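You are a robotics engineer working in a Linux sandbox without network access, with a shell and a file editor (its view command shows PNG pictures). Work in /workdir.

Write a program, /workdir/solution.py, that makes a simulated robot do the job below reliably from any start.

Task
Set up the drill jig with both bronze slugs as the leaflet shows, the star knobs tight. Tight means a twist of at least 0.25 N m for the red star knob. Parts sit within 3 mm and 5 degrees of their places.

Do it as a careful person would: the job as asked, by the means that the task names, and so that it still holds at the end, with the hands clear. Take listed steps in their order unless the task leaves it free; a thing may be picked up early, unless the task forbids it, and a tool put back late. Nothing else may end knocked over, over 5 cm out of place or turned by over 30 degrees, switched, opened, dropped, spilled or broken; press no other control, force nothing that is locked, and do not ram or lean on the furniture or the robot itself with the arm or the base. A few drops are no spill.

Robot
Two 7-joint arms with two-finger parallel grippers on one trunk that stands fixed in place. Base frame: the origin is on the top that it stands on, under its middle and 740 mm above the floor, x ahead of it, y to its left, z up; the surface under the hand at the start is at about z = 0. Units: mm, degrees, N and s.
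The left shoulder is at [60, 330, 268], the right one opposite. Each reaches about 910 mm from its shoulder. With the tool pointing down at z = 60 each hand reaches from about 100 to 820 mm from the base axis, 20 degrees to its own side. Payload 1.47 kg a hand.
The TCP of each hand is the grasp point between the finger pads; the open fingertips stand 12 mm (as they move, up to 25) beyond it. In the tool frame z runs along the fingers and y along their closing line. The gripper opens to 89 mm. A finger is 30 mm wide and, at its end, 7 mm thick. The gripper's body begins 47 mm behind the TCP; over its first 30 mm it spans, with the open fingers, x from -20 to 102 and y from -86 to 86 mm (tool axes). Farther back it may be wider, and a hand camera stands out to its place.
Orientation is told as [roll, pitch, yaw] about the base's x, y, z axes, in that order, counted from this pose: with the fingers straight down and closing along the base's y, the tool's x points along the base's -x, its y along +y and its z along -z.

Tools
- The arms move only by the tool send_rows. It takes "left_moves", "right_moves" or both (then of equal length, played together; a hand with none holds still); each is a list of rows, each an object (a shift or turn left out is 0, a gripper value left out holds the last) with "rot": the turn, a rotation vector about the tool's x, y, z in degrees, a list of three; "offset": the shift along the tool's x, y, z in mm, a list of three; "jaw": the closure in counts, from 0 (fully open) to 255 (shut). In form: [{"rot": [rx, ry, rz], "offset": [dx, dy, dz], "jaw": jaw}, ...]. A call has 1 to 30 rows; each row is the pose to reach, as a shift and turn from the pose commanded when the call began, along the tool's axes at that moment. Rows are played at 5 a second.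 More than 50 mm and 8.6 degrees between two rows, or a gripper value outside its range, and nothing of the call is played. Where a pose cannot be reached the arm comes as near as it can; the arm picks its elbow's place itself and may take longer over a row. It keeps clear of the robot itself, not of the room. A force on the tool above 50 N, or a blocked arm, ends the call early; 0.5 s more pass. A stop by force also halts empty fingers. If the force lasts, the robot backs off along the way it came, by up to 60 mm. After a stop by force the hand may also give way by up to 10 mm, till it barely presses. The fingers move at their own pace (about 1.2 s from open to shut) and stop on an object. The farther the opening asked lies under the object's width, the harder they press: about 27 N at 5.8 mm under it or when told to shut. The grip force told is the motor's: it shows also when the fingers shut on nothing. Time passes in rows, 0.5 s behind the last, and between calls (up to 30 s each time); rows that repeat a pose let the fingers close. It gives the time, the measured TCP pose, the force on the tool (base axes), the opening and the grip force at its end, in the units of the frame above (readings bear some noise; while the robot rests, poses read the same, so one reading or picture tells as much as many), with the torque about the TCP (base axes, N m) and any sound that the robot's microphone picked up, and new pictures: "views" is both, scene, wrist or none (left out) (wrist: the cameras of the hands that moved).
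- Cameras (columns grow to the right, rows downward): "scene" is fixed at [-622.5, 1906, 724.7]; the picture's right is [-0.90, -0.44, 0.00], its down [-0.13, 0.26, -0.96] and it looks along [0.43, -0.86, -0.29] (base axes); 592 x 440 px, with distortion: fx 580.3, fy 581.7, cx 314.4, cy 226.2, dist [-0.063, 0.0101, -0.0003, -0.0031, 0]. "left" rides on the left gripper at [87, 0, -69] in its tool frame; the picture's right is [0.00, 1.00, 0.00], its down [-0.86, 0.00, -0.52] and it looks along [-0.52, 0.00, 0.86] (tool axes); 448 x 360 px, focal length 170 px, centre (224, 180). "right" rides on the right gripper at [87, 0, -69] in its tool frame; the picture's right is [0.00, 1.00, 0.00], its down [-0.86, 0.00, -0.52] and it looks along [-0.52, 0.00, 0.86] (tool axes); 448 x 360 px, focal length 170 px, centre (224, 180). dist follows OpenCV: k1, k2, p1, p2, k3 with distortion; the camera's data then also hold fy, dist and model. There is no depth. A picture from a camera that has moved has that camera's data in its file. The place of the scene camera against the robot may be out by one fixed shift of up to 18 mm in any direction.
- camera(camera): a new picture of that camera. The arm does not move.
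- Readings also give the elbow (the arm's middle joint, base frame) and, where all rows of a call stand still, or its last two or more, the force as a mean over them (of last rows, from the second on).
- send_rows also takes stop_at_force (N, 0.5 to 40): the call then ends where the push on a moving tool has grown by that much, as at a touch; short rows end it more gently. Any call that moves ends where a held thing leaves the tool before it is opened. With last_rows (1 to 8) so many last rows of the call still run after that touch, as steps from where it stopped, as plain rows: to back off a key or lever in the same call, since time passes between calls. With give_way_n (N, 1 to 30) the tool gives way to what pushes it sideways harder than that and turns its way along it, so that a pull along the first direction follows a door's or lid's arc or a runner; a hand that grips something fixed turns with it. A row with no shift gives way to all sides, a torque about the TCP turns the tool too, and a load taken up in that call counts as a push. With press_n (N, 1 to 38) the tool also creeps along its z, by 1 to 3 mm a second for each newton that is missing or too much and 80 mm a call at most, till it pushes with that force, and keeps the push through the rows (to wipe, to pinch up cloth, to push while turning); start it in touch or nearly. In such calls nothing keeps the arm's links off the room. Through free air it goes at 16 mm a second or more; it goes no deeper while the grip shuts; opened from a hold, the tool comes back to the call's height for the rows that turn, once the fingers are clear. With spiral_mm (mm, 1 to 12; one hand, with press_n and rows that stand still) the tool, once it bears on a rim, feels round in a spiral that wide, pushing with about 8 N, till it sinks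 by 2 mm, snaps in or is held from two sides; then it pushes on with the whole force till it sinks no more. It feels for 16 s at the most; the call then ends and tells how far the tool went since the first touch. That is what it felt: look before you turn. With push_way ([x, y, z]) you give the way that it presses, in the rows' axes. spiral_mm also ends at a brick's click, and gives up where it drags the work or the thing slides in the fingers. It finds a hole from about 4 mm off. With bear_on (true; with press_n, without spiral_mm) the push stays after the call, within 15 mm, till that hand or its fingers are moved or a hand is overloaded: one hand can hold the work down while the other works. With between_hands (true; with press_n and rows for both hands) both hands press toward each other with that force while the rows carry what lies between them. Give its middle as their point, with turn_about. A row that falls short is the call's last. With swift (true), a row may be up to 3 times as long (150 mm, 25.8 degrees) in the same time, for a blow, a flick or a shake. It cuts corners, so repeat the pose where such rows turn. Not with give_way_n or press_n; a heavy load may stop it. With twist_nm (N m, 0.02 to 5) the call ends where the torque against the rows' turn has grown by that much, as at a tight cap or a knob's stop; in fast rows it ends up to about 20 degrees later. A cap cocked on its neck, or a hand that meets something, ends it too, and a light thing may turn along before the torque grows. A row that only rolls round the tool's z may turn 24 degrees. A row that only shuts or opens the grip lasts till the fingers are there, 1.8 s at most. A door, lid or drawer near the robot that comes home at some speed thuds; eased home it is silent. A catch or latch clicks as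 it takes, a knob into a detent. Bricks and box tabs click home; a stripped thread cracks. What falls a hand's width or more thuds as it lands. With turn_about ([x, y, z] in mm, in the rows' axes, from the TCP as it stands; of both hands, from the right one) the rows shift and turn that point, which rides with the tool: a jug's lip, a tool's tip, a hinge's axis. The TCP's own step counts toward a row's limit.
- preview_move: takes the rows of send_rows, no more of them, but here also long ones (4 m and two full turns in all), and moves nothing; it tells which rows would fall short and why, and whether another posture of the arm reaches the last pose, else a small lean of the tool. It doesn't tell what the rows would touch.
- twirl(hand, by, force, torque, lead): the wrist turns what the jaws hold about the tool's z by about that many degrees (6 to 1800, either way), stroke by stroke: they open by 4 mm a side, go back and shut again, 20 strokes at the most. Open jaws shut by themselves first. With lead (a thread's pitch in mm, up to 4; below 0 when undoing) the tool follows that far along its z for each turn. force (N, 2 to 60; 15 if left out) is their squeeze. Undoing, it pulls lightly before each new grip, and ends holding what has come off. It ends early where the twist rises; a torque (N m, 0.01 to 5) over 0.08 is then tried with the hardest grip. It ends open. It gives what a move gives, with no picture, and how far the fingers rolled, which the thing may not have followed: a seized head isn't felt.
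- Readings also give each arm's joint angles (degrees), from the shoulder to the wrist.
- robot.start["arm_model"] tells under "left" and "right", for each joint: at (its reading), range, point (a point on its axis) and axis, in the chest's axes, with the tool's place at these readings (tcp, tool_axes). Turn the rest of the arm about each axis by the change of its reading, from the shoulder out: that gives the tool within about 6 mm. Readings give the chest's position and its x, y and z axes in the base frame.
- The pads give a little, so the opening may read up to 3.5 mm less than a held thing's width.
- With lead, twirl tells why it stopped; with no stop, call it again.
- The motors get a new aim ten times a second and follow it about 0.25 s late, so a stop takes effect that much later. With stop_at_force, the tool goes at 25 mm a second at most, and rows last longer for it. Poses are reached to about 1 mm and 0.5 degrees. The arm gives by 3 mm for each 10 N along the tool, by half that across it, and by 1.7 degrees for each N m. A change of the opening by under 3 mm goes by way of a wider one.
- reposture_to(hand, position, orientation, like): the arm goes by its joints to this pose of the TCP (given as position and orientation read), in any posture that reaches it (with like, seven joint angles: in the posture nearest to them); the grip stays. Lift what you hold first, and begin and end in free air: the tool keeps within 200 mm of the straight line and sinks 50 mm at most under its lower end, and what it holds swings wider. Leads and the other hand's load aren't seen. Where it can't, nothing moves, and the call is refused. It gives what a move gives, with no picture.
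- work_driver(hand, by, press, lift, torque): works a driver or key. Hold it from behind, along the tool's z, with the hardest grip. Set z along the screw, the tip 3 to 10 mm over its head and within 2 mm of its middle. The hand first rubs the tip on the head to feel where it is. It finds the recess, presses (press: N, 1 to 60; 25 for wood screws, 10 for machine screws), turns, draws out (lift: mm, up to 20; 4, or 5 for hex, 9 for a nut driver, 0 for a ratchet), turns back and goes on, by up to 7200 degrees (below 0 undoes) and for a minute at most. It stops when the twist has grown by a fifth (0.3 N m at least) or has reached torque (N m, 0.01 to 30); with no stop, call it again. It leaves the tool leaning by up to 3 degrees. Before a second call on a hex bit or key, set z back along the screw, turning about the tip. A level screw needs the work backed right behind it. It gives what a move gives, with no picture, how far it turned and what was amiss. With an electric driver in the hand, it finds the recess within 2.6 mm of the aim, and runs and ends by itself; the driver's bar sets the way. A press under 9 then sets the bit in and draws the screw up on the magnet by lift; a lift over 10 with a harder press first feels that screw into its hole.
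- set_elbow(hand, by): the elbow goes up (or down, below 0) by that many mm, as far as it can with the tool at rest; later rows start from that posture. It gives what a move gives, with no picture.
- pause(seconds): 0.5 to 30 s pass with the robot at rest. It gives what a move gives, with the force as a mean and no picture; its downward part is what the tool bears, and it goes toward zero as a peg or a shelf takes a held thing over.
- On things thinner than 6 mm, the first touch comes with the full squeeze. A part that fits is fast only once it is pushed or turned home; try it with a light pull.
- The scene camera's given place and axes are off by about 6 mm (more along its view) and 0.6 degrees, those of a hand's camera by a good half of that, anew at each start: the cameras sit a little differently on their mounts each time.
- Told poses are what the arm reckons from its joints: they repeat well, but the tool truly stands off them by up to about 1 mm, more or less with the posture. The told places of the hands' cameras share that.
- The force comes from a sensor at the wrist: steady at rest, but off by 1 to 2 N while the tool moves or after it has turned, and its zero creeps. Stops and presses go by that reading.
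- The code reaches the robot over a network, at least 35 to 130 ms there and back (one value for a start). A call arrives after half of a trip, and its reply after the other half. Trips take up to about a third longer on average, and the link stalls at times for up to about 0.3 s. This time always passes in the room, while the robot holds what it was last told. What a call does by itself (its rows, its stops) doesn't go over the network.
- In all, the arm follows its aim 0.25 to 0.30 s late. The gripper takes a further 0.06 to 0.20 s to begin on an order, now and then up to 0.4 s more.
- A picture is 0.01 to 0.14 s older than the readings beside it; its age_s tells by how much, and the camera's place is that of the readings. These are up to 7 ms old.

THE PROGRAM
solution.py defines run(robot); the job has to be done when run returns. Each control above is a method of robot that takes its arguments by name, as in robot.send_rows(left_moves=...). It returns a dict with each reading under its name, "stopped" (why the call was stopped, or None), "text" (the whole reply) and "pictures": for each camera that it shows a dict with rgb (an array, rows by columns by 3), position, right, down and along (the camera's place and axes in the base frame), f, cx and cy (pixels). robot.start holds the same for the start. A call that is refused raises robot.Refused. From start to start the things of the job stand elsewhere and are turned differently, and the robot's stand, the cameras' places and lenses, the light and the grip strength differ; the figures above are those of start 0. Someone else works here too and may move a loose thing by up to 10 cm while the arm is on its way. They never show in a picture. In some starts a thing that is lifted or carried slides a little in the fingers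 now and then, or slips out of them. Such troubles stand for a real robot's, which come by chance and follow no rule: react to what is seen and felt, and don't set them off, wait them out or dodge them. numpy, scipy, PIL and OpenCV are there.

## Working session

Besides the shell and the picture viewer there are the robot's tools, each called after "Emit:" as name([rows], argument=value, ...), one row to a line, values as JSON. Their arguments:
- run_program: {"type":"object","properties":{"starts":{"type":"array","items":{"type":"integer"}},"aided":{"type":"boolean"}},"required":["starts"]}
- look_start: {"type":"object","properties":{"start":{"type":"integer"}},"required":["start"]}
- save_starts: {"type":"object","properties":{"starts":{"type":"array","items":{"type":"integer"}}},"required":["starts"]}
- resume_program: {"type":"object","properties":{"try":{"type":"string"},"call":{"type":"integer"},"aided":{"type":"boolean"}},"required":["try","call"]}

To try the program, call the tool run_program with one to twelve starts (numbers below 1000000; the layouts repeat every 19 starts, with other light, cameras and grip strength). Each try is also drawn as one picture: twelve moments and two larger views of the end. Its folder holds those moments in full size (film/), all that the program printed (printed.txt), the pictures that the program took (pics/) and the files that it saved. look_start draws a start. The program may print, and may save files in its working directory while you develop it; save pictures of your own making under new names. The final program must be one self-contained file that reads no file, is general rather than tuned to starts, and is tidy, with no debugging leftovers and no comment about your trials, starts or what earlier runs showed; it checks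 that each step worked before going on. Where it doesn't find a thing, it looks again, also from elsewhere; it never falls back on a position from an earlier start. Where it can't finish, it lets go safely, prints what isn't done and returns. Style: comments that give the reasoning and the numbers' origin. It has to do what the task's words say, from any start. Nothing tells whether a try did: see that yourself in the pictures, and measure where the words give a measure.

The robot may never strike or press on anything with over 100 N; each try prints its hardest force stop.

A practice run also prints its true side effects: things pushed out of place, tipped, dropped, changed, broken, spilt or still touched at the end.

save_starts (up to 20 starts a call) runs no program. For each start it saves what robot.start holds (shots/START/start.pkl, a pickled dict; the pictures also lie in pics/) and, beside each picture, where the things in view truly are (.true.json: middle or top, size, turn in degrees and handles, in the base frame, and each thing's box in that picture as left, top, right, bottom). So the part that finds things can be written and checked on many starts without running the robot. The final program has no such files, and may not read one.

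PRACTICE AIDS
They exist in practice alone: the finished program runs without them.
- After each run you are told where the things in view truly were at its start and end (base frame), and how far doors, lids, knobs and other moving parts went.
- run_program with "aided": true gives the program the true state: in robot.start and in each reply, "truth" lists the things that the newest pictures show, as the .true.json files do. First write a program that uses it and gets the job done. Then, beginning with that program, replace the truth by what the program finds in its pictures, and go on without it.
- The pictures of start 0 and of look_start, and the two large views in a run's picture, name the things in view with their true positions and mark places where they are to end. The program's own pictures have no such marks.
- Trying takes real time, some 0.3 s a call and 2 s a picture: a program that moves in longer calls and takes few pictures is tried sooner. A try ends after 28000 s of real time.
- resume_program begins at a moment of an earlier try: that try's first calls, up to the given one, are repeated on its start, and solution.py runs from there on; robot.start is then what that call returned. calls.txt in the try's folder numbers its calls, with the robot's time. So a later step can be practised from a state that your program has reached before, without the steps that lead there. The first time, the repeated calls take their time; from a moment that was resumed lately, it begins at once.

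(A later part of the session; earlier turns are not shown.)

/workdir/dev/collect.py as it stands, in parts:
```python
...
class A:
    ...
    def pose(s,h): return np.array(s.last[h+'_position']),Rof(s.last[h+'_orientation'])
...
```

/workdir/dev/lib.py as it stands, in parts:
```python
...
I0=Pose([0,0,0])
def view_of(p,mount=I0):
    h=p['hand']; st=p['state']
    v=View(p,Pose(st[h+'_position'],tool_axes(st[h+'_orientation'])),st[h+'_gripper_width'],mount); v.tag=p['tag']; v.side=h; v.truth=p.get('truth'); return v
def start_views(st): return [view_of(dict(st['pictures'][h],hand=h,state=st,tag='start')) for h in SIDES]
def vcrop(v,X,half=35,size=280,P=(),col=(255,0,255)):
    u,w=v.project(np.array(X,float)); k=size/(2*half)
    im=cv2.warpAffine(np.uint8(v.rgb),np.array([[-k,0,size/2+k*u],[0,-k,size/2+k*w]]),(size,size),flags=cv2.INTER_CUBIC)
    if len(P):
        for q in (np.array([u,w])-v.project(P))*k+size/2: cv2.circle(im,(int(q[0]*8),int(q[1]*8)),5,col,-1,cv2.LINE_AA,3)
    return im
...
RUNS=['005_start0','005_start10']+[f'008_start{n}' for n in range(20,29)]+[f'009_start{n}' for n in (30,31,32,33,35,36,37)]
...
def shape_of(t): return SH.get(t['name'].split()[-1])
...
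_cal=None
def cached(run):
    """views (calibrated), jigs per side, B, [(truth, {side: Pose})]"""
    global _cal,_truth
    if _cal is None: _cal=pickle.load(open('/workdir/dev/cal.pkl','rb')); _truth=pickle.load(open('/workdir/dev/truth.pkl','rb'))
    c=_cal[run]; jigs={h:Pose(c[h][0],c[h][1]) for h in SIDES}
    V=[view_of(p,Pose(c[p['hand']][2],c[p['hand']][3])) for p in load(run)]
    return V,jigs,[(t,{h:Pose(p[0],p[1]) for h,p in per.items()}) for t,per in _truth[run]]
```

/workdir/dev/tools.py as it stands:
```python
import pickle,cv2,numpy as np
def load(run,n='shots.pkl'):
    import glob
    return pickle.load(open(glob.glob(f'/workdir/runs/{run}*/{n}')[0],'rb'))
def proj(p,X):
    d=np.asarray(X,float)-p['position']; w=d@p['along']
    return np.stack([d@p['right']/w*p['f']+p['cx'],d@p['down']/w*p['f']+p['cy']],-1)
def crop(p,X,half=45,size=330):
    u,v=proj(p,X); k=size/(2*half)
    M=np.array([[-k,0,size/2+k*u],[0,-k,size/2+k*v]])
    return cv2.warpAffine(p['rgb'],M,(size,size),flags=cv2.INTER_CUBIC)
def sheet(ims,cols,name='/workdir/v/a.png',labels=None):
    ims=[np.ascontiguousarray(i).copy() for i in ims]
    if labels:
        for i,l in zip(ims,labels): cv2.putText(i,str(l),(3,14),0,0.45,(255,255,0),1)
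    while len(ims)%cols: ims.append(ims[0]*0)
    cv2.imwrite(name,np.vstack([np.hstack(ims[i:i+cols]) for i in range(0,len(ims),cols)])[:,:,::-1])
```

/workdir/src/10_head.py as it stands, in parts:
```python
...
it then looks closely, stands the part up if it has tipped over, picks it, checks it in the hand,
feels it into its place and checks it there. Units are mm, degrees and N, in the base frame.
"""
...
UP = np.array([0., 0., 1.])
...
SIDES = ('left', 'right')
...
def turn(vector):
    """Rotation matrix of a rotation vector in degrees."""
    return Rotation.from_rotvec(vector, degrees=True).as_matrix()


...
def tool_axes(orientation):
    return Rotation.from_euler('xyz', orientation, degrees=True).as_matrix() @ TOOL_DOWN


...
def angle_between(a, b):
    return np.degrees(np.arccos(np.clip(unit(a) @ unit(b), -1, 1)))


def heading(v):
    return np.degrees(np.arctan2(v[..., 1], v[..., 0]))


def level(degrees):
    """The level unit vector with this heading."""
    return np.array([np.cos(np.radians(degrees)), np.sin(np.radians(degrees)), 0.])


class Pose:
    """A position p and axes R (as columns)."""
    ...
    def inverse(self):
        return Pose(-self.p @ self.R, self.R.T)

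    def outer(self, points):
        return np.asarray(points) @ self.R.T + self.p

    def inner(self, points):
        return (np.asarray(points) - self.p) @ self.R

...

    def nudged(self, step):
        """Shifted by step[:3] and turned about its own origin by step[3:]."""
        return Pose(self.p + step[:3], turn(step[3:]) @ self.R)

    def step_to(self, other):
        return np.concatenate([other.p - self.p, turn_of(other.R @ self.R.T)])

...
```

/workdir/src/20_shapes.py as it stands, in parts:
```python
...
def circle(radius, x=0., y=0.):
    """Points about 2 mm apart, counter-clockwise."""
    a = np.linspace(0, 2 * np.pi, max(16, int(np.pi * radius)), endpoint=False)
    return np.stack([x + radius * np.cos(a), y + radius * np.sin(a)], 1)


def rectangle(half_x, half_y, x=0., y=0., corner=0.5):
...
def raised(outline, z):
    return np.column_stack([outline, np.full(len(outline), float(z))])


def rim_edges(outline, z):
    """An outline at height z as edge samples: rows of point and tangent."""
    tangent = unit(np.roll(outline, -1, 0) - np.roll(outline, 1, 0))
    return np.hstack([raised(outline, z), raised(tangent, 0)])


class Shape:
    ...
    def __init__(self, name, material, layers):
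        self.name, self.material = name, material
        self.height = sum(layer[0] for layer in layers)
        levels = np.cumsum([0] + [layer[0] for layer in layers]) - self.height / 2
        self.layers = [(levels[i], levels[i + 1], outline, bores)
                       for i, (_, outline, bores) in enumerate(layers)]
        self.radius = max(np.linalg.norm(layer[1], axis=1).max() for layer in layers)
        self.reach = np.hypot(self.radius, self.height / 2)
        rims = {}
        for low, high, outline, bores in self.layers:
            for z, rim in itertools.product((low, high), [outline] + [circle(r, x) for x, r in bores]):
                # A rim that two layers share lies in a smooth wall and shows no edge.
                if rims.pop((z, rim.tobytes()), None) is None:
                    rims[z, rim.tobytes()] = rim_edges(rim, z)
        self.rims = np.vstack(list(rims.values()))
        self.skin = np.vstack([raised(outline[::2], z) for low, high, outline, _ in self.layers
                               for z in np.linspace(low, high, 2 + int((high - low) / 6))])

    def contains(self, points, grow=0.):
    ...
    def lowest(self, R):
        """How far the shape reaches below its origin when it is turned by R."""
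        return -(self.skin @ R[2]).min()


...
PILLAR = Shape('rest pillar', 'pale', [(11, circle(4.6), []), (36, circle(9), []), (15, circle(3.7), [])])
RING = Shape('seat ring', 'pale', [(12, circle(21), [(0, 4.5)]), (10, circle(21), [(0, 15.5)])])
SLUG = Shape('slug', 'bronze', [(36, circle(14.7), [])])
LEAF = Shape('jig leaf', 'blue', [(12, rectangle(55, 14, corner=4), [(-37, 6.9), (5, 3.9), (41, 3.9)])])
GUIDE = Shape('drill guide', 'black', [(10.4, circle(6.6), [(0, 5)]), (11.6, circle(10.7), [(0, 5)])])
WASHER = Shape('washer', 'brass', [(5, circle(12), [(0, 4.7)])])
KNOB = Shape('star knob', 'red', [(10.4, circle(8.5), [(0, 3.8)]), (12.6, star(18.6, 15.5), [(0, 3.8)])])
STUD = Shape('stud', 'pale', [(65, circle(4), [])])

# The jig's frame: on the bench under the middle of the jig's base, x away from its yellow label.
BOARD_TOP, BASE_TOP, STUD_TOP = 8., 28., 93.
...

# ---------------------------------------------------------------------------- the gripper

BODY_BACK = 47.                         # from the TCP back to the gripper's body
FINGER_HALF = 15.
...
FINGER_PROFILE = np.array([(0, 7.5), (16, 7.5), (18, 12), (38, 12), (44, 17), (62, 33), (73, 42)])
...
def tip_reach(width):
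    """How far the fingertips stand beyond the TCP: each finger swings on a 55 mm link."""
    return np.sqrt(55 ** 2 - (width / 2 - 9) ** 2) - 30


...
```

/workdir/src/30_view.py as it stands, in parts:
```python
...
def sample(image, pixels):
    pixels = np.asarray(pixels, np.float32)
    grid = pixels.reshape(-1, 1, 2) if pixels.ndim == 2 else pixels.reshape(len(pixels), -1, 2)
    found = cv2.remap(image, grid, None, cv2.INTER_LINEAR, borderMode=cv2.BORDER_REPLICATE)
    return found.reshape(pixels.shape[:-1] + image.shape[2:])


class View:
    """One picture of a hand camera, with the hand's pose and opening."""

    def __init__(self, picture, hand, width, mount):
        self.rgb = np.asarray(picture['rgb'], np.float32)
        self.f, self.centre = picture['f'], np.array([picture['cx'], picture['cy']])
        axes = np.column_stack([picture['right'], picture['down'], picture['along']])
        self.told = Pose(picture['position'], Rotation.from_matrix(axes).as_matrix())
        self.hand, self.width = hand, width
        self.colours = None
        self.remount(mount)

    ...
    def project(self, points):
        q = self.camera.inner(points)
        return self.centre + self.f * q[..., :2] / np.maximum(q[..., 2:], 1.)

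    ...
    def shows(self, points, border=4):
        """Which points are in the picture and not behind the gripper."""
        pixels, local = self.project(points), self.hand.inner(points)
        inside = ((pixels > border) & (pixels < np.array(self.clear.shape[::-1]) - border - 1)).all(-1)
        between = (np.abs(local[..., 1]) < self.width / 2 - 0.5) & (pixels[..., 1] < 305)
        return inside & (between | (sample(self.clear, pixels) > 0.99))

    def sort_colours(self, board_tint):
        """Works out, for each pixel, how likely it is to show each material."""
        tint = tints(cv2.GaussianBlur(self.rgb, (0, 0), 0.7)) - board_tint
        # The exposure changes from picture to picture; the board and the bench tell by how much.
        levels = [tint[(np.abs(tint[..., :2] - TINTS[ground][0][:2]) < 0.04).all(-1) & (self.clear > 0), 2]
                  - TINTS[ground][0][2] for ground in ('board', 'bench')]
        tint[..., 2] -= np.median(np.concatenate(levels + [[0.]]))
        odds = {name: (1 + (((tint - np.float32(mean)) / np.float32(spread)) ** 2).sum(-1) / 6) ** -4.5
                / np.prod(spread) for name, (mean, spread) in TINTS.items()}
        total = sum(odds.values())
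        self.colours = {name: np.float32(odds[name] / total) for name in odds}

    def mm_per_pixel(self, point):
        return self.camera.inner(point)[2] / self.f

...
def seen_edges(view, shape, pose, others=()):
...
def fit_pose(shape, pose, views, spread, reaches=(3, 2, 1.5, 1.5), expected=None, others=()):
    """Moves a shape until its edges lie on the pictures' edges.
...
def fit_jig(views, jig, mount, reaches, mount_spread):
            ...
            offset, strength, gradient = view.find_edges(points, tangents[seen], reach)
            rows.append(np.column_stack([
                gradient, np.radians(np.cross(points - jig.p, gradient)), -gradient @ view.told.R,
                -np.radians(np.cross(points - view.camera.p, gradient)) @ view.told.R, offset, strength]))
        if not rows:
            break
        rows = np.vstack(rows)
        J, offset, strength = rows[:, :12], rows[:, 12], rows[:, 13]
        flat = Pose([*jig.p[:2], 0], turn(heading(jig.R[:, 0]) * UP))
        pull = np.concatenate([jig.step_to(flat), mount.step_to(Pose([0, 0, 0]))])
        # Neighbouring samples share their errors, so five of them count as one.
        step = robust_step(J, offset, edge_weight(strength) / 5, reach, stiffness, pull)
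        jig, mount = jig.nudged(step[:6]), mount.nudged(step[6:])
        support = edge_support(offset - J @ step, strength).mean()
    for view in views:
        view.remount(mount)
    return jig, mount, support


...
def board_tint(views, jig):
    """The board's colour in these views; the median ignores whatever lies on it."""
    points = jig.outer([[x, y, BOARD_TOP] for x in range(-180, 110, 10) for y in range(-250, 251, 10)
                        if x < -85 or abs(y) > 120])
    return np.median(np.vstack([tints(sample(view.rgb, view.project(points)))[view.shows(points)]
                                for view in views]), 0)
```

View /workdir/v/a.png

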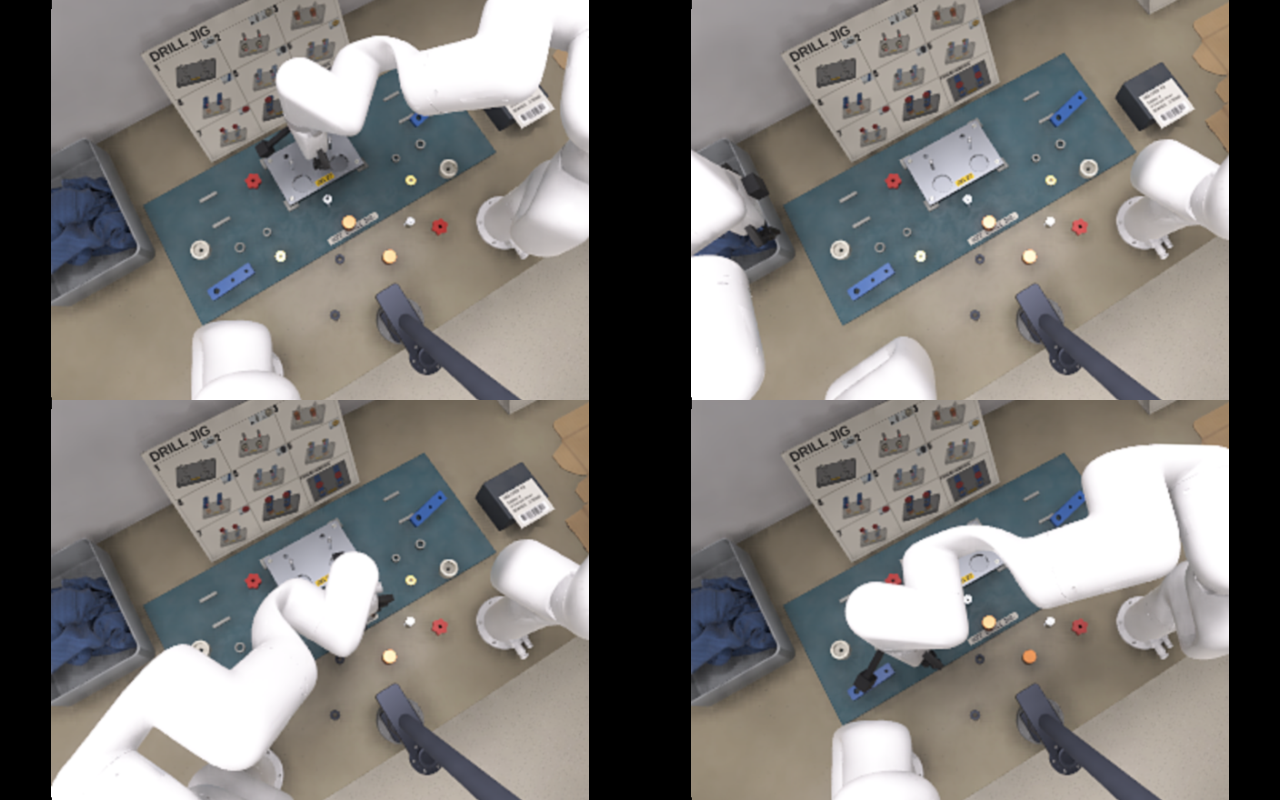

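```bash
cd /workdir; python3 - <<'E'
exec(open('/workdir/dev/lib.py').read())
V,jigs,T=cached('009_start31')
ims=[]
def dots(im,v,P,c,k=2):
    P=np.array(P,float); P=P[v.camera.inner(P)[:,2]>20]
    for q in v.project(P)*k+(k-1)/2: cv2.circle(im,(int(q[0]*8),int(q[1]*8)),8,c,-1,cv2.LINE_AA,3)
sel=sorted([v for v in V if v.shows(np.array([[0,0,90.]]),30)[0]],key=lambda v:np.linalg.norm(v.camera.p))
for v in sel[:4]:
    im=cv2.resize(np.uint8(v.rgb),None,fx=2,fy=2,interpolation=cv2.INTER_CUBIC)
    for z,c in((0,(255,0,0)),(30,(0,255,0)),(60,(0,0,255))): dots(im,v,raised(circle(52),z),c)
    for z in(100,130,160): dots(im,v,raised(rectangle(30,25),z),(255,255,0))
    for y in(-330,330):
        dots(im,v,raised(circle(63,60,y),10),(255,0,255)); dots(im,v,raised(circle(46,60,y),100),(255,0,255))
    ims.append(cv2.resize(im[:610],None,fx=.75,fy=.75)); print(v.camera.p)
sheet(ims,2)
E
```

```text
[ 188.7  -192.06  220.57]
[ 245.9  -241.96  220.87]
```

View /workdir/v/a.png

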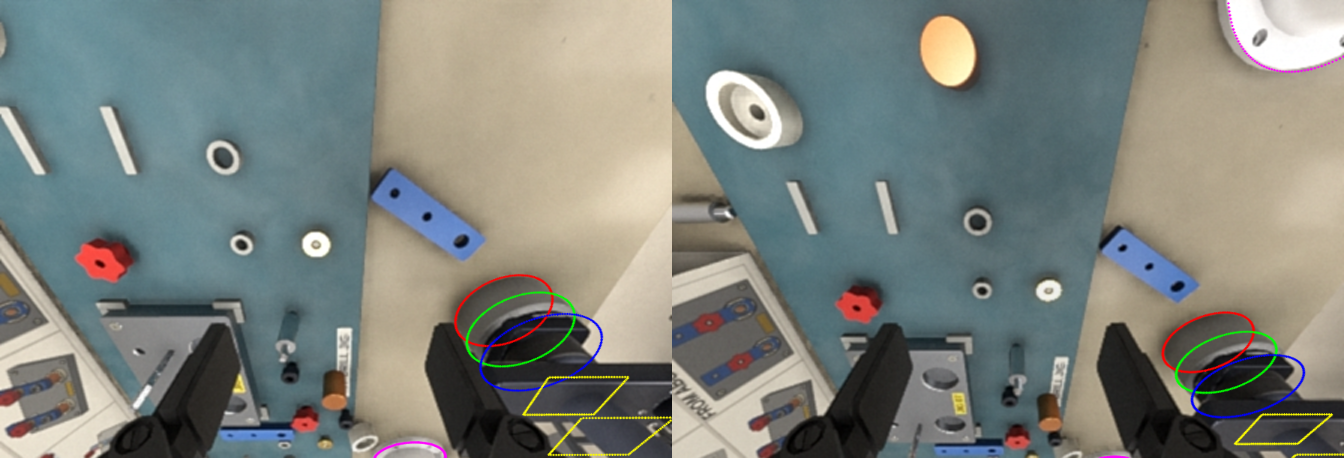

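```bash
cd /workdir; python3 - <<'E'
s=open('src/30_view.py').read()
# views live in whatever frame the caller names
s=s.replace('''    """One picture of a hand camera, with the hand's pose and opening."""

    def __init__(self, picture, hand, width, mount):''','''    """One picture of a hand camera, with the hand's pose and opening, in the given frame."""

    def __init__(self, picture, frame, hand, width, mount):''')
s=s.replace("self.told = Pose(picture['position'], Rotation.from_matrix(axes).as_matrix())","self.told = frame.inverse() @ Pose(picture['position'], Rotation.from_matrix(axes).as_matrix())")
s=s.replace("        self.colours = {name: np.float32(odds[name] / total) for name in odds}\n","""        self.colours = {name: np.float32(odds[name] / total) for name in odds}
        for metal in ('bronze', 'brass'):       # glare washes a metal's colour out
            self.colours[metal] = np.maximum(self.colours[metal], np.float32(0.5) * (self.rgb[..., 0] > 245))
""")
s=s.replace("Pose([0, 0, 0])","ORIGIN")
s=s.replace('''        flat = Pose([*jig.p[:2], 0], turn(heading(jig.R[:, 0]) * UP))
        pull = np.concatenate([jig.step_to(flat), mount.step_to(ORIGIN)])''','''        pull = np.concatenate([jig.step_to(jig.flattened()), mount.step_to(ORIGIN)])''')
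s=s.replace("    return jig, mount, support\n","    return jig.flattened(), mount, support\n")
open('src/30_view.py','w').write(s)
s=open('src/10_head.py').read()
s=s.replace('''    def nudged(self, step):''','''    def flattened(self):
        return Pose([*self.p[:2], 0], turn(heading(self.R[:, 0]) * UP))

    def nudged(self, step):''')
s=s.replace("Units are mm, degrees and N, in the base frame.","Units are mm, degrees and N.")
s+='''

ORIGIN = Pose([0, 0, 0])


class Trouble(Exception):
    """A step did not go as planned; the job looks again and tries anew."""
'''
open('src/10_head.py','w').write(s)
s=open('dev/lib.py').read()
s=s.replace("def view_of(p,mount=I0):","def view_of(p,mount=I0,frame=I0):").replace("v=View(p,Pose(st[h+'_position'],tool_axes(st[h+'_orientation'])),","v=View(p,frame,frame.inverse()@Pose(st[h+'_position'],tool_axes(st[h+'_orientation'])),")
s+='''
def jigged(run):
    """everything in the jig's frame"""
    V,jigs,T=cached(run); c=_cal[run]; jigs={h:j.flattened() for h,j in jigs.items()}
    tint={h:board_tint([v for v in V if v.side==h and v.tag=='cal'],jigs[h]) for h in SIDES}
    V=[view_of(p,Pose(c[p['hand']][2],c[p['hand']][3]),jigs[p['hand']]) for p in load(run)]
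    for v in V: v.sort_colours(tint[v.side])
    return V,jigs,[(t,{h:jigs[h].inverse()@p for h,p in per.items()}) for t,per in T]
'''
open('dev/lib.py','w').write(s)
s=open('src/20_shapes.py').read()
a=s.index("# The jig's frame:"); b=s.index("# ---------------------------------------------------------------------------- the gripper")
s=s[:a]+'''# All work is planned in the jig's frame: on the bench under the middle of the jig's base, with x
# away from its yellow label. The base sits in corner stops on the kit board, so the board, its
# holders and the leaflet behind it have their places in that frame too.
BOARD_TOP, BASE_TOP, STUD_TOP = 8., 28., 93.
STATIONS = (-50., 50.)                  # y of the two clamps
POCKET_X, STUD_X, HOLE_X, LABEL_X = -34., 8., 44., -53.5
LABEL_SIZE = np.array([15., 46.])
BASE_EDGES = np.vstack([rim_edges(outline, BASE_TOP) for outline in (
    [rectangle(65, 100, corner=3), rectangle(*LABEL_SIZE / 2, LABEL_X)]
    + [circle(21.8, POCKET_X, y) for y in STATIONS] + [circle(5.5, HOLE_X, y) for y in STATIONS]
    + [circle(4.9, x, y) for x in (-53, 53) for y in (-88, 88)])])
STUDS = [(STUD, Pose([STUD_X, y, STUD_TOP - STUD.height / 2])) for y in STATIONS]
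PEGS = np.array([(-155., y, 15.) for y in (-175, 175)])     # the shoulders that washers are kept on
NESTS = np.array([(-90., y, 20.) for y in (-245, -175, 175, 245)])
HOLDERS = ([(rectangle(4, 23, x, y), 15.) for x in (-15, 55) for y in (-255, 255)]
           + [(circle(11.5, x, y), z) for x, y, z in NESTS] + [(circle(6, x, y), z + 6) for x, y, z in PEGS]
           + [(rectangle(14, 14, x, y), 18.) for x in (-59, 59) for y in (-94, 94)])
LEAFLET_X, LEAFLET_HALF, LEAFLET_TOP = 128., 214., 268.     # it leans back by 30 degrees

# The leaflet's steps in their order, with the x and the height of each part's middle when it is home.
STEPS = {PILLAR: (HOLE_X, 48.), RING: (POCKET_X, 27.), SLUG: (POCKET_X, 46.), LEAF: (STUD_X - 5, 70.),
         GUIDE: (POCKET_X, 76.6), WASHER: (STUD_X, 78.5), KNOB: (STUD_X, 92.5)}


def home_of(shape, station):
    return Pose([STEPS[shape][0], station, STEPS[shape][1]])


def ground_height(points):
    """The height of the bench, the board or the jig's base under these points."""
    x, y = points[..., 0], points[..., 1]
    return np.select([(np.abs(x) < 65) & (np.abs(y) < 100), (np.abs(x + 40) < 160) & (np.abs(y) < 400)],
                     [BASE_TOP, BOARD_TOP], 0.)


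'''+s[b:]
s+='''

def box_points(x, y, z, step):
    """Points on the faces of a box with these (low, high) spans."""
    axes = [np.linspace(*span, 2 + int((span[1] - span[0]) / step)) for span in (x, y, z)]
    points = np.stack(np.meshgrid(*axes), -1).reshape(-1, 3)
    return points[np.isclose(points[..., None], [x, y, z]).any((1, 2))]


def hand_points(narrow, wide):
    """The hand's skin in the tool's frame, for fingers that move between two openings."""
    tip, parts = tip_reach(narrow), []
    for (front, _), (back, thick) in zip(FINGER_PROFILE, FINGER_PROFILE[1:]):
        finger = box_points((-FINGER_HALF, FINGER_HALF), (narrow / 2, wide / 2 + thick), (tip - back, tip - front),
                            5 if front == 0 else 9)
        parts += [finger, finger * [1, -1, 1]]
    # The body, the camera on its bracket, the housing and the wrist, each with 3 mm to spare.
    half = max(70, wide / 2 + 45)
    parts += [box_points((-23, 23), (-half, half), (-80, 3 - BODY_BACK), 9),
              box_points((23, 105), (-28, 28), (-130, 3 - BODY_BACK), 11),
              box_points((-40, 40), (-58, 58), (-150, -80), 14)]
    parts += [raised(circle(46)[::8], z) for z in range(-290, -150, 25)]
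    return np.vstack(parts)
'''
open('src/20_shapes.py','w').write(s)
E
cat > src/40_find.py <<'E'


# ---------------------------------------------------------------------------- finding parts

CELL = 2.5                              # mm, the grid that is searched


def tipped(tilt, step, headings=360):
    return [turn(h * UP) @ turn([tilt, 0, 0]) for h in range(0, headings, step)]


# The ways in which each part can come to rest. A knob that tips lies on its hub and two lobes.
RESTS = {PILLAR: [tipped(0, 360), tipped(90, 15)],
         RING: [tipped(0, 360), tipped(180, 360), tipped(90, 20)],
         SLUG: [tipped(0, 360), tipped(90, 20, 180)],
         LEAF: [tipped(0, 10), tipped(90, 10)],
         GUIDE: [tipped(0, 360), tipped(180, 360), tipped(90, 24)],
         WASHER: [tipped(0, 360)],
         KNOB: [tipped(0, 20, 60), tipped(180, 20, 60), tipped(57, 24)]}


def widest_level(shape, R):
    """How far above its origin a shape that is turned by R shows its widest, topmost section."""
    if abs(R[2, 2]) < 0.9:
        return 0.
    return (shape.widest[:, None] * UP @ R[2]).max() - 0.5


def section_filter(shape, R):
    """Answers 1 to the shape's widest section, and less where its colour goes on round it."""
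    cells = int((shape.reach + 12) / CELL)
    axis = CELL * np.arange(-cells, cells + 1)
    inside = ndimage.binary_fill_holes(shape.contains(raster(axis, axis, widest_level(shape, R)) @ R))
    gap = ndimage.distance_transform_edt(~inside) * CELL
    around = (gap > 3) & (gap < 10)
    return np.float32(inside / inside.sum() - 0.6 * around / around.sum())


def colour_map(views, material, points):
    """How surely the views agree that this material fills these points; near views count most."""
    total, weights = 0., 0.
    for view in views:
        distance = np.linalg.norm(points - view.camera.p, axis=-1)
        weight = view.shows(points) * np.clip((480 - distance) / 280, 0, 1) ** 2
        total, weights = total + weight * sample(view.colours[material], view.project(points)), weights + weight
    return np.float32(total / np.maximum(weights, 0.15))


def guesses(shape, views, cells):
    """For each patch of the shape's colour: how well it suits, and the likely poses of each rest."""
    answers = []
    for rest in RESTS[shape]:
        height = shape.lowest(rest[0]) + widest_level(shape, rest[0])
        colour = colour_map(views, shape.material, cells + height * UP)
        answers.append(np.array([cv2.filter2D(colour, -1, section_filter(shape, R), borderType=cv2.BORDER_CONSTANT)
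                                 for R in rest]))
    best = np.max([answer.max(0) for answer in answers], 0)
    peaks = (best > 0.3) & (best == ndimage.maximum_filter(best, 1 + 2 * int(shape.radius / CELL / 2)))
    for i, j in sorted(np.argwhere(peaks), key=lambda peak: -best[tuple(peak)]):
        window, poses = np.s_[max(i - 3, 0):i + 4, max(j - 3, 0):j + 4], []
        for rest, answer in zip(RESTS[shape], answers):
            near = answer[(slice(None),) + window].reshape(len(rest), -1)
            # A small part's section says little about its heading; a long one's says much.
            likely = np.flatnonzero(near.max(1) > max(0.55 * best[i, j], 0.85 * near.max()))
            poses.append([Pose(cells[window].reshape(-1, 3)[near[k].argmax()] + shape.lowest(rest[k]) * UP, rest[k])
                          for k in likely])
        yield cells[i, j], best[i, j], [each for each in poses if each]


def nearest_views(views, point, count):
    views = [view for view in views if view.shows(point[None], 12)[0] and view.camera.inner(point)[2] > 30]
    return sorted(views, key=lambda view: np.linalg.norm(view.camera.p - point))[:count]


def rest_fit(shape, poses, views):
    """The best fit of the shape lying on level ground, starting from each of these poses."""
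    def fit(pose):
        return fit_pose(shape, pose, views, [6, 6, 0.4, 0.3, 0.3, 20], (4, 2.5, 1.5))

    best = max(map(fit, poses), key=lambda each: each.explained)
    # An outline may lock on the wrong one of two rims, so start again from all round the winner.
    shifted = [fit(best.pose.shifted(4 * level(h))) for h in range(0, 360, 90)]
    return max([best] + shifted, key=lambda each: each.explained)


def leaning_fit(level_fit, views):
    """Lets the part lean on an edge or a holder, if that explains clearly more."""
    shape, best = level_fit.shape, level_fit
    needed = best.explained + 0.15 * abs(best.explained) + 5
    leans = [np.zeros(3)] + [13 * level(h) for h in range(0, 360, 90) if level_fit.support < 0.8]
    for lean, spin in itertools.product(leans, (0, 180) if shape is LEAF else (0,)):
        start = Pose(level_fit.pose.p + 3 * UP, turn(lean) @ turn(spin * UP) @ level_fit.pose.R)
        fit = fit_pose(shape, start, views, [5, 5, 3, 8, 8, 20], (5, 3, 2, 1.5, 1.5))
        if fit.explained > needed:
            best, needed = fit, fit.explained
    return best


def find_parts(shape, views, low, high, taken):
    """The loose parts of this shape between two corners, the surest first.

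    taken(point) tells where something else is known to be.
    """
    cells = raster(np.arange(low[0], high[0], CELL), np.arange(low[1], high[1], CELL), 0)
    cells[..., 2] = ground_height(cells)
    for peg in PEGS if shape is WASHER else ():
        cells[np.linalg.norm(cells[..., :2] - peg[:2], axis=-1) < 18, 2] = peg[2]
    found = []
    for _, colour, rests in itertools.islice((g for g in guesses(shape, views, cells) if not taken(g[0])), 8):
        near = nearest_views(views, rests[0][0].p, 4)
        if not near:
            continue
        fits = sorted((rest_fit(shape, poses, near) for poses in rests), key=lambda fit: -fit.explained)
        if len(near) > 1 and fits[0].support > 0.25:
            fits = [leaning_fit(fit, near) for fit in fits if fit.explained >= 0.6 * fits[0].explained] + fits
        fit = max(fits, key=lambda each: each.explained)
        fit.colour = colour
        fit.sureness = fit.support * np.sqrt(colour)
        if not taken(fit.pose.p):
            found.append(fit)
    found.sort(key=lambda fit: -fit.sureness)
    return [fit for i, fit in enumerate(found)
            if all(np.linalg.norm(fit.pose.p - other.pose.p) > shape.radius + 6 for other in found[:i])]
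E
python3 - <<'E'
s=open('/workdir/src/20_shapes.py').read()
s=s.replace('''        self.reach = np.hypot''','''        widest = [layer for layer in self.layers if np.linalg.norm(layer[2], axis=1).max() > self.radius - 0.1]
        self.widest = np.array([widest[0][0], widest[-1][1]])       # the span that fingers grip
        self.reach = np.hypot''')
s=s.replace('''def rim_edges(outline, z):''','''def raster(xs, ys, z):
    return np.stack(np.meshgrid(xs, ys, [float(z)], indexing='ij'), -1)[:, :, 0]


def rim_edges(outline, z):''')
open('/workdir/src/20_shapes.py','w').write(s)
E
cat > dev/t_find.py <<'E'
exec(open('/workdir/dev/lib.py').read())
res=[]; close=[]
def err(sh,p,f):
    a=angle_between(p.axis,f.pose.axis); a=min(a,180-a) if sh in(SLUG,WASHER,LEAF) else a
    if sh is LEAF: a=max(a,angle_between(p.R[:,0],f.pose.R[:,0]))
    return np.linalg.norm(p.p-f.pose.p),a
for r in RUNS[int(sys.argv[1])::2]:
    V,jigs,T=jigged(r); t0=time.time()
    posts=jigs['left'].inner([[60,330,0],[60,-330,0],[0,0,0]])
    def taken(p): return (p[0]>128 and abs(p[1])<214) or np.linalg.norm((posts-p)[:,:2],axis=1).min()<62 or np.linalg.norm((NESTS-p)[:,:2],axis=1).min()<9 or abs(p[1])>415
    vs=[v for v in V if v.tag in('cal','survey')]
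    for sh in RESTS:
        tr=[(t,per) for t,per in T if shape_of(t) is sh]
        for f in find_parts(sh,vs,[-400,-430],[230,430],taken):
            t,p=min([(t,p) for t,per in tr for p in per.values()],key=lambda x:np.linalg.norm(x[1].p-f.pose.p))
            res.append((r,'',sh.name,f.pose.p,f.pose.tilt,*err(sh,p,f),f.colour,f.support,f.explained,t['centre'],f.sureness,f.pose.p))
    t1=time.time()
    for t,per in T:
        vs=[v for v in V if isinstance(v.tag,tuple) and v.tag[1]['name']==t['name'] and np.linalg.norm(np.subtract(v.tag[1]['centre'],t['centre']))<5]
        if not vs: continue
        p=per[vs[0].side]; sh=shape_of(t)
        F=find_parts(sh,vs,p.p-150+np.random.rand(3)*3,p.p+150,taken)
        close.append((r,sh.name,t['centre'],t['tilt'],[(*err(sh,p,f),f.pose.tilt,f.colour,f.support,f.sureness,min(np.linalg.norm(q.p-f.pose.p) for t2,per2 in T if t2['name']==t['name'] for q in per2.values()),f.pose.p) for f in F]))
    print(r[4:],round(t1-t0),round(time.time()-t1),end='; ',flush=True)
pickle.dump((res,close),open(f'/workdir/v/find{sys.argv[1]}.pkl','wb'))
E
cat > dev/t_find2.py <<'E'
exec(open('/workdir/dev/lib.py').read())
L=[pickle.load(open(f'/workdir/v/find{i}.pkl','rb')) for i in(0,1)]; res=L[0][0]+L[1][0]; close=L[0][1]+L[1][1]; T=pickle.load(open('/workdir/dev/truth.pkl','rb'))
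for sh in RESTS:
    good=[];
    for r in RUNS:
        for t,per in T[r]:
            if shape_of(t) is not sh: continue
            c=[x for x in res if x[0]==r and x[2]==sh.name and x[10]==t['centre'] and x[5]<15]
            if not c: print('  MISS',r,sh.name,t['centre'],t['tilt']); continue
            x=max(c,key=lambda x:x[8]); good.append(x[11])
            if x[5]>3.5 or x[6]>8: print('  OFF',r,sh.name,t['centre'],t['tilt'],np.array(x[4:10]))
    bad=sorted([x for x in res if x[2]==sh.name and x[5]>=15],key=lambda x:-x[11])
    print(sh.name,'SURVEY good',np.percentile(good,[0,10,50]),'bad',[(x[0][9:],np.round(x[12][:2]).tolist(),round(x[4]),round(float(x[11]),2)) for x in bad[:3]])
    good=[];bad=[];E=[]
    for r,n,c,tilt,F in close:
        if n!=sh.name: continue
        g=[f for f in F if f[0]<15]; bad+=[(round(float(f[5]),2),r[9:],np.round(f[7][:2]).tolist()) for f in F if f[6]>=15]
        if not g: print('  CLOSE MISS',r,c,tilt); continue
        f=g[0]; good.append(f[5]); E.append(f[:2])
        if f[0]>1.2 or f[1]>4: print('  CLOSE OFF',r,c,tilt,np.array(f[:6]))
    print('   CLOSE good',np.percentile(good,[0,10,50]),'err',np.percentile(E,90,axis=0),'bad',sorted(bad)[::-1][:3])
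E
export OMP_NUM_THREADS=1; (python3 dev/t_find.py 0 & python3 dev/t_find.py 1; wait); echo; python3 dev/t_find2.py
```

```text
start0 8 3; start10 9 4; start20 9 4; start21 10 3; start22 9 4; start23 10 3; start24 10 4; start25 10 3; start26 11 3; start27 9 4; start30 9 3; start28 11 3; start31 9 3; start32 9 3; start33 11 3; start35 10 4; start37 10 3; start36 10 5; 
  MISS 009_start35 rest pillar [322.0, -315.0, 40.0] 0
rest pillar SURVEY good [0.32 0.46 0.57] bad [('0', [-180.0, -35.0], 88, 0.45), ('10', [-180.0, 34.0], 92, 0.42), ('0', [-180.0, 12.0], 89, 0.4)]
  CLOSE OFF 008_start26 [331.0, -103.0, 39.0] 0 [1.21 0.23 0.07 0.82 0.62 0.56]
  CLOSE OFF 008_start21 [450.0, 302.0, 39.0] 0 [1.27 0.39 0.07 0.93 0.62 0.6 ]
  CLOSE MISS 009_start35 [322.0, -315.0, 40.0] 0
   CLOSE good [0.37 0.45 0.58] err [1.13 0.38] bad [(0.47, '37', [-178.0, 16.0]), (0.46, '10', [-148.0, -63.0]), (0.45, '37', [-178.0, -25.0])]
seat ring SURVEY good [0.51 0.53 0.59] bad [('31', [136.0, -246.0], 90, 0.2), ('36', [-309.0, -409.0], 90, 0.19), ('25', [-308.0, -408.0], 90, 0.17)]
  CLOSE OFF 005_start0 [470.0, 205.0, 19.0] 0 [1.75 0.35 0.13 0.58 0.85 0.65]
  CLOSE OFF 008_start24 [222.0, 72.0, 19.0] 0 [  4.84 166.98 166.58   0.51   0.42   0.3 ]
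  CLOSE MISS 008_start24 [442.0, -136.0, 19.0] 0
  CLOSE MISS 008_start25 [213.0, 15.0, 19.0] 0
  CLOSE MISS 008_start25 [254.0, -78.0, 19.0] 0
  CLOSE MISS 009_start35 [367.0, -237.0, 19.0] 0
   CLOSE good [0.3  0.6  0.66] err [1.1  0.55] bad [(0.42, '0', [51.0, 89.0]), (0.41, '36', [-5.0, 29.0]), (0.4, '23', [-44.0, 24.0])]
slug SURVEY good [0.55 0.59 0.66] bad [('27', [-300.0, 136.0], 90, 0.18), ('21', [-396.0, 117.0], 0, 0.05), ('21', [-402.0, -132.0], 90, 0.04)]
   CLOSE good [0.64 0.67 0.78] err [0.73 0.38] bad [(0.37, '30', [-106.0, 96.0]), (0.22, '21', [55.0, 78.0]), (0.18, '22', [-243.0, -95.0])]
  OFF 008_start26 jig leaf [391.0, 225.0, 18.0] 4 [  4.26   1.5   14.72   0.85   0.69 352.86]
jig leaf SURVEY good [0.62 0.65 0.75] bad []
  CLOSE OFF 005_start0 [263.0, 108.0, 14.0] 0 [2.15 0.74 0.08 0.85 0.93 0.86]
  CLOSE OFF 008_start26 [391.0, 225.0, 18.0] 4 [ 1.2   1.35 14.92  0.86  0.73  0.67]
  CLOSE OFF 009_start35 [281.0, 23.0, 14.0] 0 [1.24 0.65 0.12 0.87 0.88 0.82]
  CLOSE OFF 009_start35 [215.0, -127.0, 14.0] 0 [1.52 0.36 0.18 0.89 0.69 0.65]
   CLOSE good [0.65 0.71 0.82] err [1.19 1.33] bad []
  OFF 005_start10 drill guide [575.0, 298.0, 11.0] 90 [179.98   3.11  91.47   0.79   0.52  85.62]
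drill guide SURVEY good [0.47 0.57 0.63] bad [('23', [45.0, 297.0], 90, 0.16)]
  CLOSE OFF 005_start10 [575.0, 298.0, 11.0] 90 [  4.17 104.17 164.88   0.7    0.52   0.44]
  CLOSE OFF 008_start27 [389.0, 102.0, 19.0] 0 [1.3  0.07 0.01 0.84 0.83 0.77]
   CLOSE good [0.44 0.69 0.73] err [0.84 0.22] bad [(0.31, '26', [64.0, -89.0]), (0.3, '36', [-100.0, -176.0]), (0.27, '25', [-182.0, 300.0])]
  MISS 005_start10 washer [255.0, -145.0, 18.0] 0
washer SURVEY good [0.47 0.5  0.6 ] bad [('0', [-53.0, 5.0], 22, 0.36), ('33', [-54.0, 11.0], 28, 0.36), ('37', [-54.0, 6.0], 27, 0.35)]
  CLOSE OFF 005_start0 [255.0, 205.0, 18.0] 0 [1.22 0.05 0.03 0.73 0.83 0.71]
   CLOSE good [0.64 0.67 0.74] err [0.76 0.09] bad [(0.14, '26', [-32.0, 320.0]), (0.14, '20', [-32.0, 153.0]), (0.11, '26', [-273.0, 232.0])]
star knob SURVEY good [0.6  0.69 0.75] bad []
  CLOSE OFF 008_start24 [439.0, -303.0, 20.0] 0 [1.22 0.13 0.06 0.94 0.89 0.86]
   CLOSE good [0.7  0.79 0.87] err [0.97 0.29] bad []
```

```bash
cd /workdir; python3 - <<'E'
exec(open('/workdir/dev/lib.py').read())
L=[pickle.load(open(f'/workdir/v/find{i}.pkl','rb')) for i in(0,1)]; close=L[0][1]+L[1][1]
W=sorted([(min([f[5] for f in F if f[0]<15]+[9]),r,c) for r,n,c,tilt,F in close if n=='rest pillar'])[:3]
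ims=[]
for _,r,c in W+[(0,'005_start10',[575.,298,11]),(0,'008_start24',[222.,72,19]),(0,'009_start35',[322.,-315,40])]:
    V,jigs,T=jigged(r); t,per=[x for x in T if x[0]['centre']==c][0]
    vs=[v for v in V if isinstance(v.tag,tuple) and v.tag[1]['centre']==c]; sh=shape_of(t); p=per[vs[0].side]
    f=fit_pose(sh,p,vs,[3,3,1,3,3,10]); print(r,c,f.support,f.explained,f.pose.tilt)
    cells=raster(np.arange(p.p[0]-40,p.p[0]+40,CELL),np.arange(p.p[1]-40,p.p[1]+40,CELL),0); cells[...,2]=ground_height(cells)
    for at,col,rests in guesses(sh,vs,cells):
        print('   ',at-p.p,round(col,2),[(len(x),round(g.pose.tilt),round(g.support,2),round(g.explained)) for x in rests for g in [rest_fit(sh,x,vs)]])
    for v in vs:
        ims.append(vcrop(v,f.pose.p,half=36,size=240,P=f.pose.outer(seen_edges(v,sh,f.pose)[:,:3])))
    v.rgb=np.dstack([v.colours[sh.material]*255]*3); ims.append(vcrop(v,f.pose.p,half=36,size=240))
sheet(ims,6)
E
```

```text
008_start20 [114.0, 35.0, 31.0] 0.3895789080300185 14.179780111144387 0.5587444106126227
    [  0.     0.   -30.51] 0.92 [(1, 0, np.float64(0.39), 15)]
008_start22 [346.0, -203.0, 39.0] 0.49512983410578804 38.97064084896598 0.5297428727163667
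    [  0.     0.   -30.98] 0.84 [(1, 0, np.float64(0.51), 42)]
    [ 12.5   32.5  -30.98] 0.61 [(1, 0, np.float64(0.12), -48), (4, 90, np.float64(0.26), -17)]
    [  7.5   32.5  -30.98] 0.61 [(4, 90, np.float64(0.26), -17)]
    [-12.5  -27.5  -30.98] 0.4 [(6, 90, np.float64(0.23), -26)]
    [-17.5  -30.   -30.98] 0.4 [(6, 90, np.float64(0.23), -26)]
    [-12.5  -15.   -30.98] 0.34 [(1, 0, np.float64(0.49), 37), (4, 90, np.float64(0.23), -26)]
008_start24 [303.0, 5.0, 39.0] 0.4900802834033105 38.09910744998788 0.697729573620633
    [  0.     0.   -31.53] 0.88 [(1, 0, np.float64(0.49), 39)]
    [ 30.   -32.5  -31.53] 0.43 [(1, 0, np.float64(0.14), -44)]
    [-35.    30.   -31.53] 0.39 [(1, 0, np.float64(0.15), -44)]
    [-35.   -20.   -31.53] 0.38 [(1, 0, np.float64(0.15), -45)]
    [-35.    17.5  -31.53] 0.34 [(1, 0, np.float64(0.14), -45)]
    [-35.    -7.5  -31.53] 0.34 [(1, 0, np.float64(0.16), -40), (10, 90, np.float64(0.17), -39)]
    [-35.    -2.5  -31.53] 0.34 [(1, 0, np.float64(0.17), -39), (11, 90, np.float64(0.17), -39)]
005_start10 [575.0, 298, 11] 0.7225436750467205 76.54601663411049 91.83848666970417
    [  0.     0.   -10.91] 0.69 [(1, 0, np.float64(0.43), 16), (1, 180, np.float64(0.42), 21), (5, 90, np.float64(0.45), 25)]
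    [-15.     5.   -10.91] 0.33 [(1, 180, np.float64(0.38), 11), (8, 90, np.float64(0.33), -1)]
008_start24 [222.0, 72, 19] 0.818201586871142 203.09186013839508 0.4996131774052203
    [  7.5    5.   -10.02] 0.52 [(1, 0, np.float64(0.34), 3), (1, 180, np.float64(0.34), 3), (4, 90, np.float64(0.31), -4)]
    [ 10.   -20.   -10.02] 0.46 [(1, 0, np.float64(0.27), -26), (1, 180, np.float64(0.27), -15), (5, 90, np.float64(0.33), 1)]
009_start35 [322.0, -315, 40] 0.6720580335496743 81.0677539512728 0.7699242595633856
    [  0.     0.   -31.83] 0.86 [(1, 0, np.float64(0.66), 79)]
    [-15.    17.5  -31.83] 0.33 [(1, 0, np.float64(0.31), -6), (5, 90, np.float64(0.24), -22)]
```

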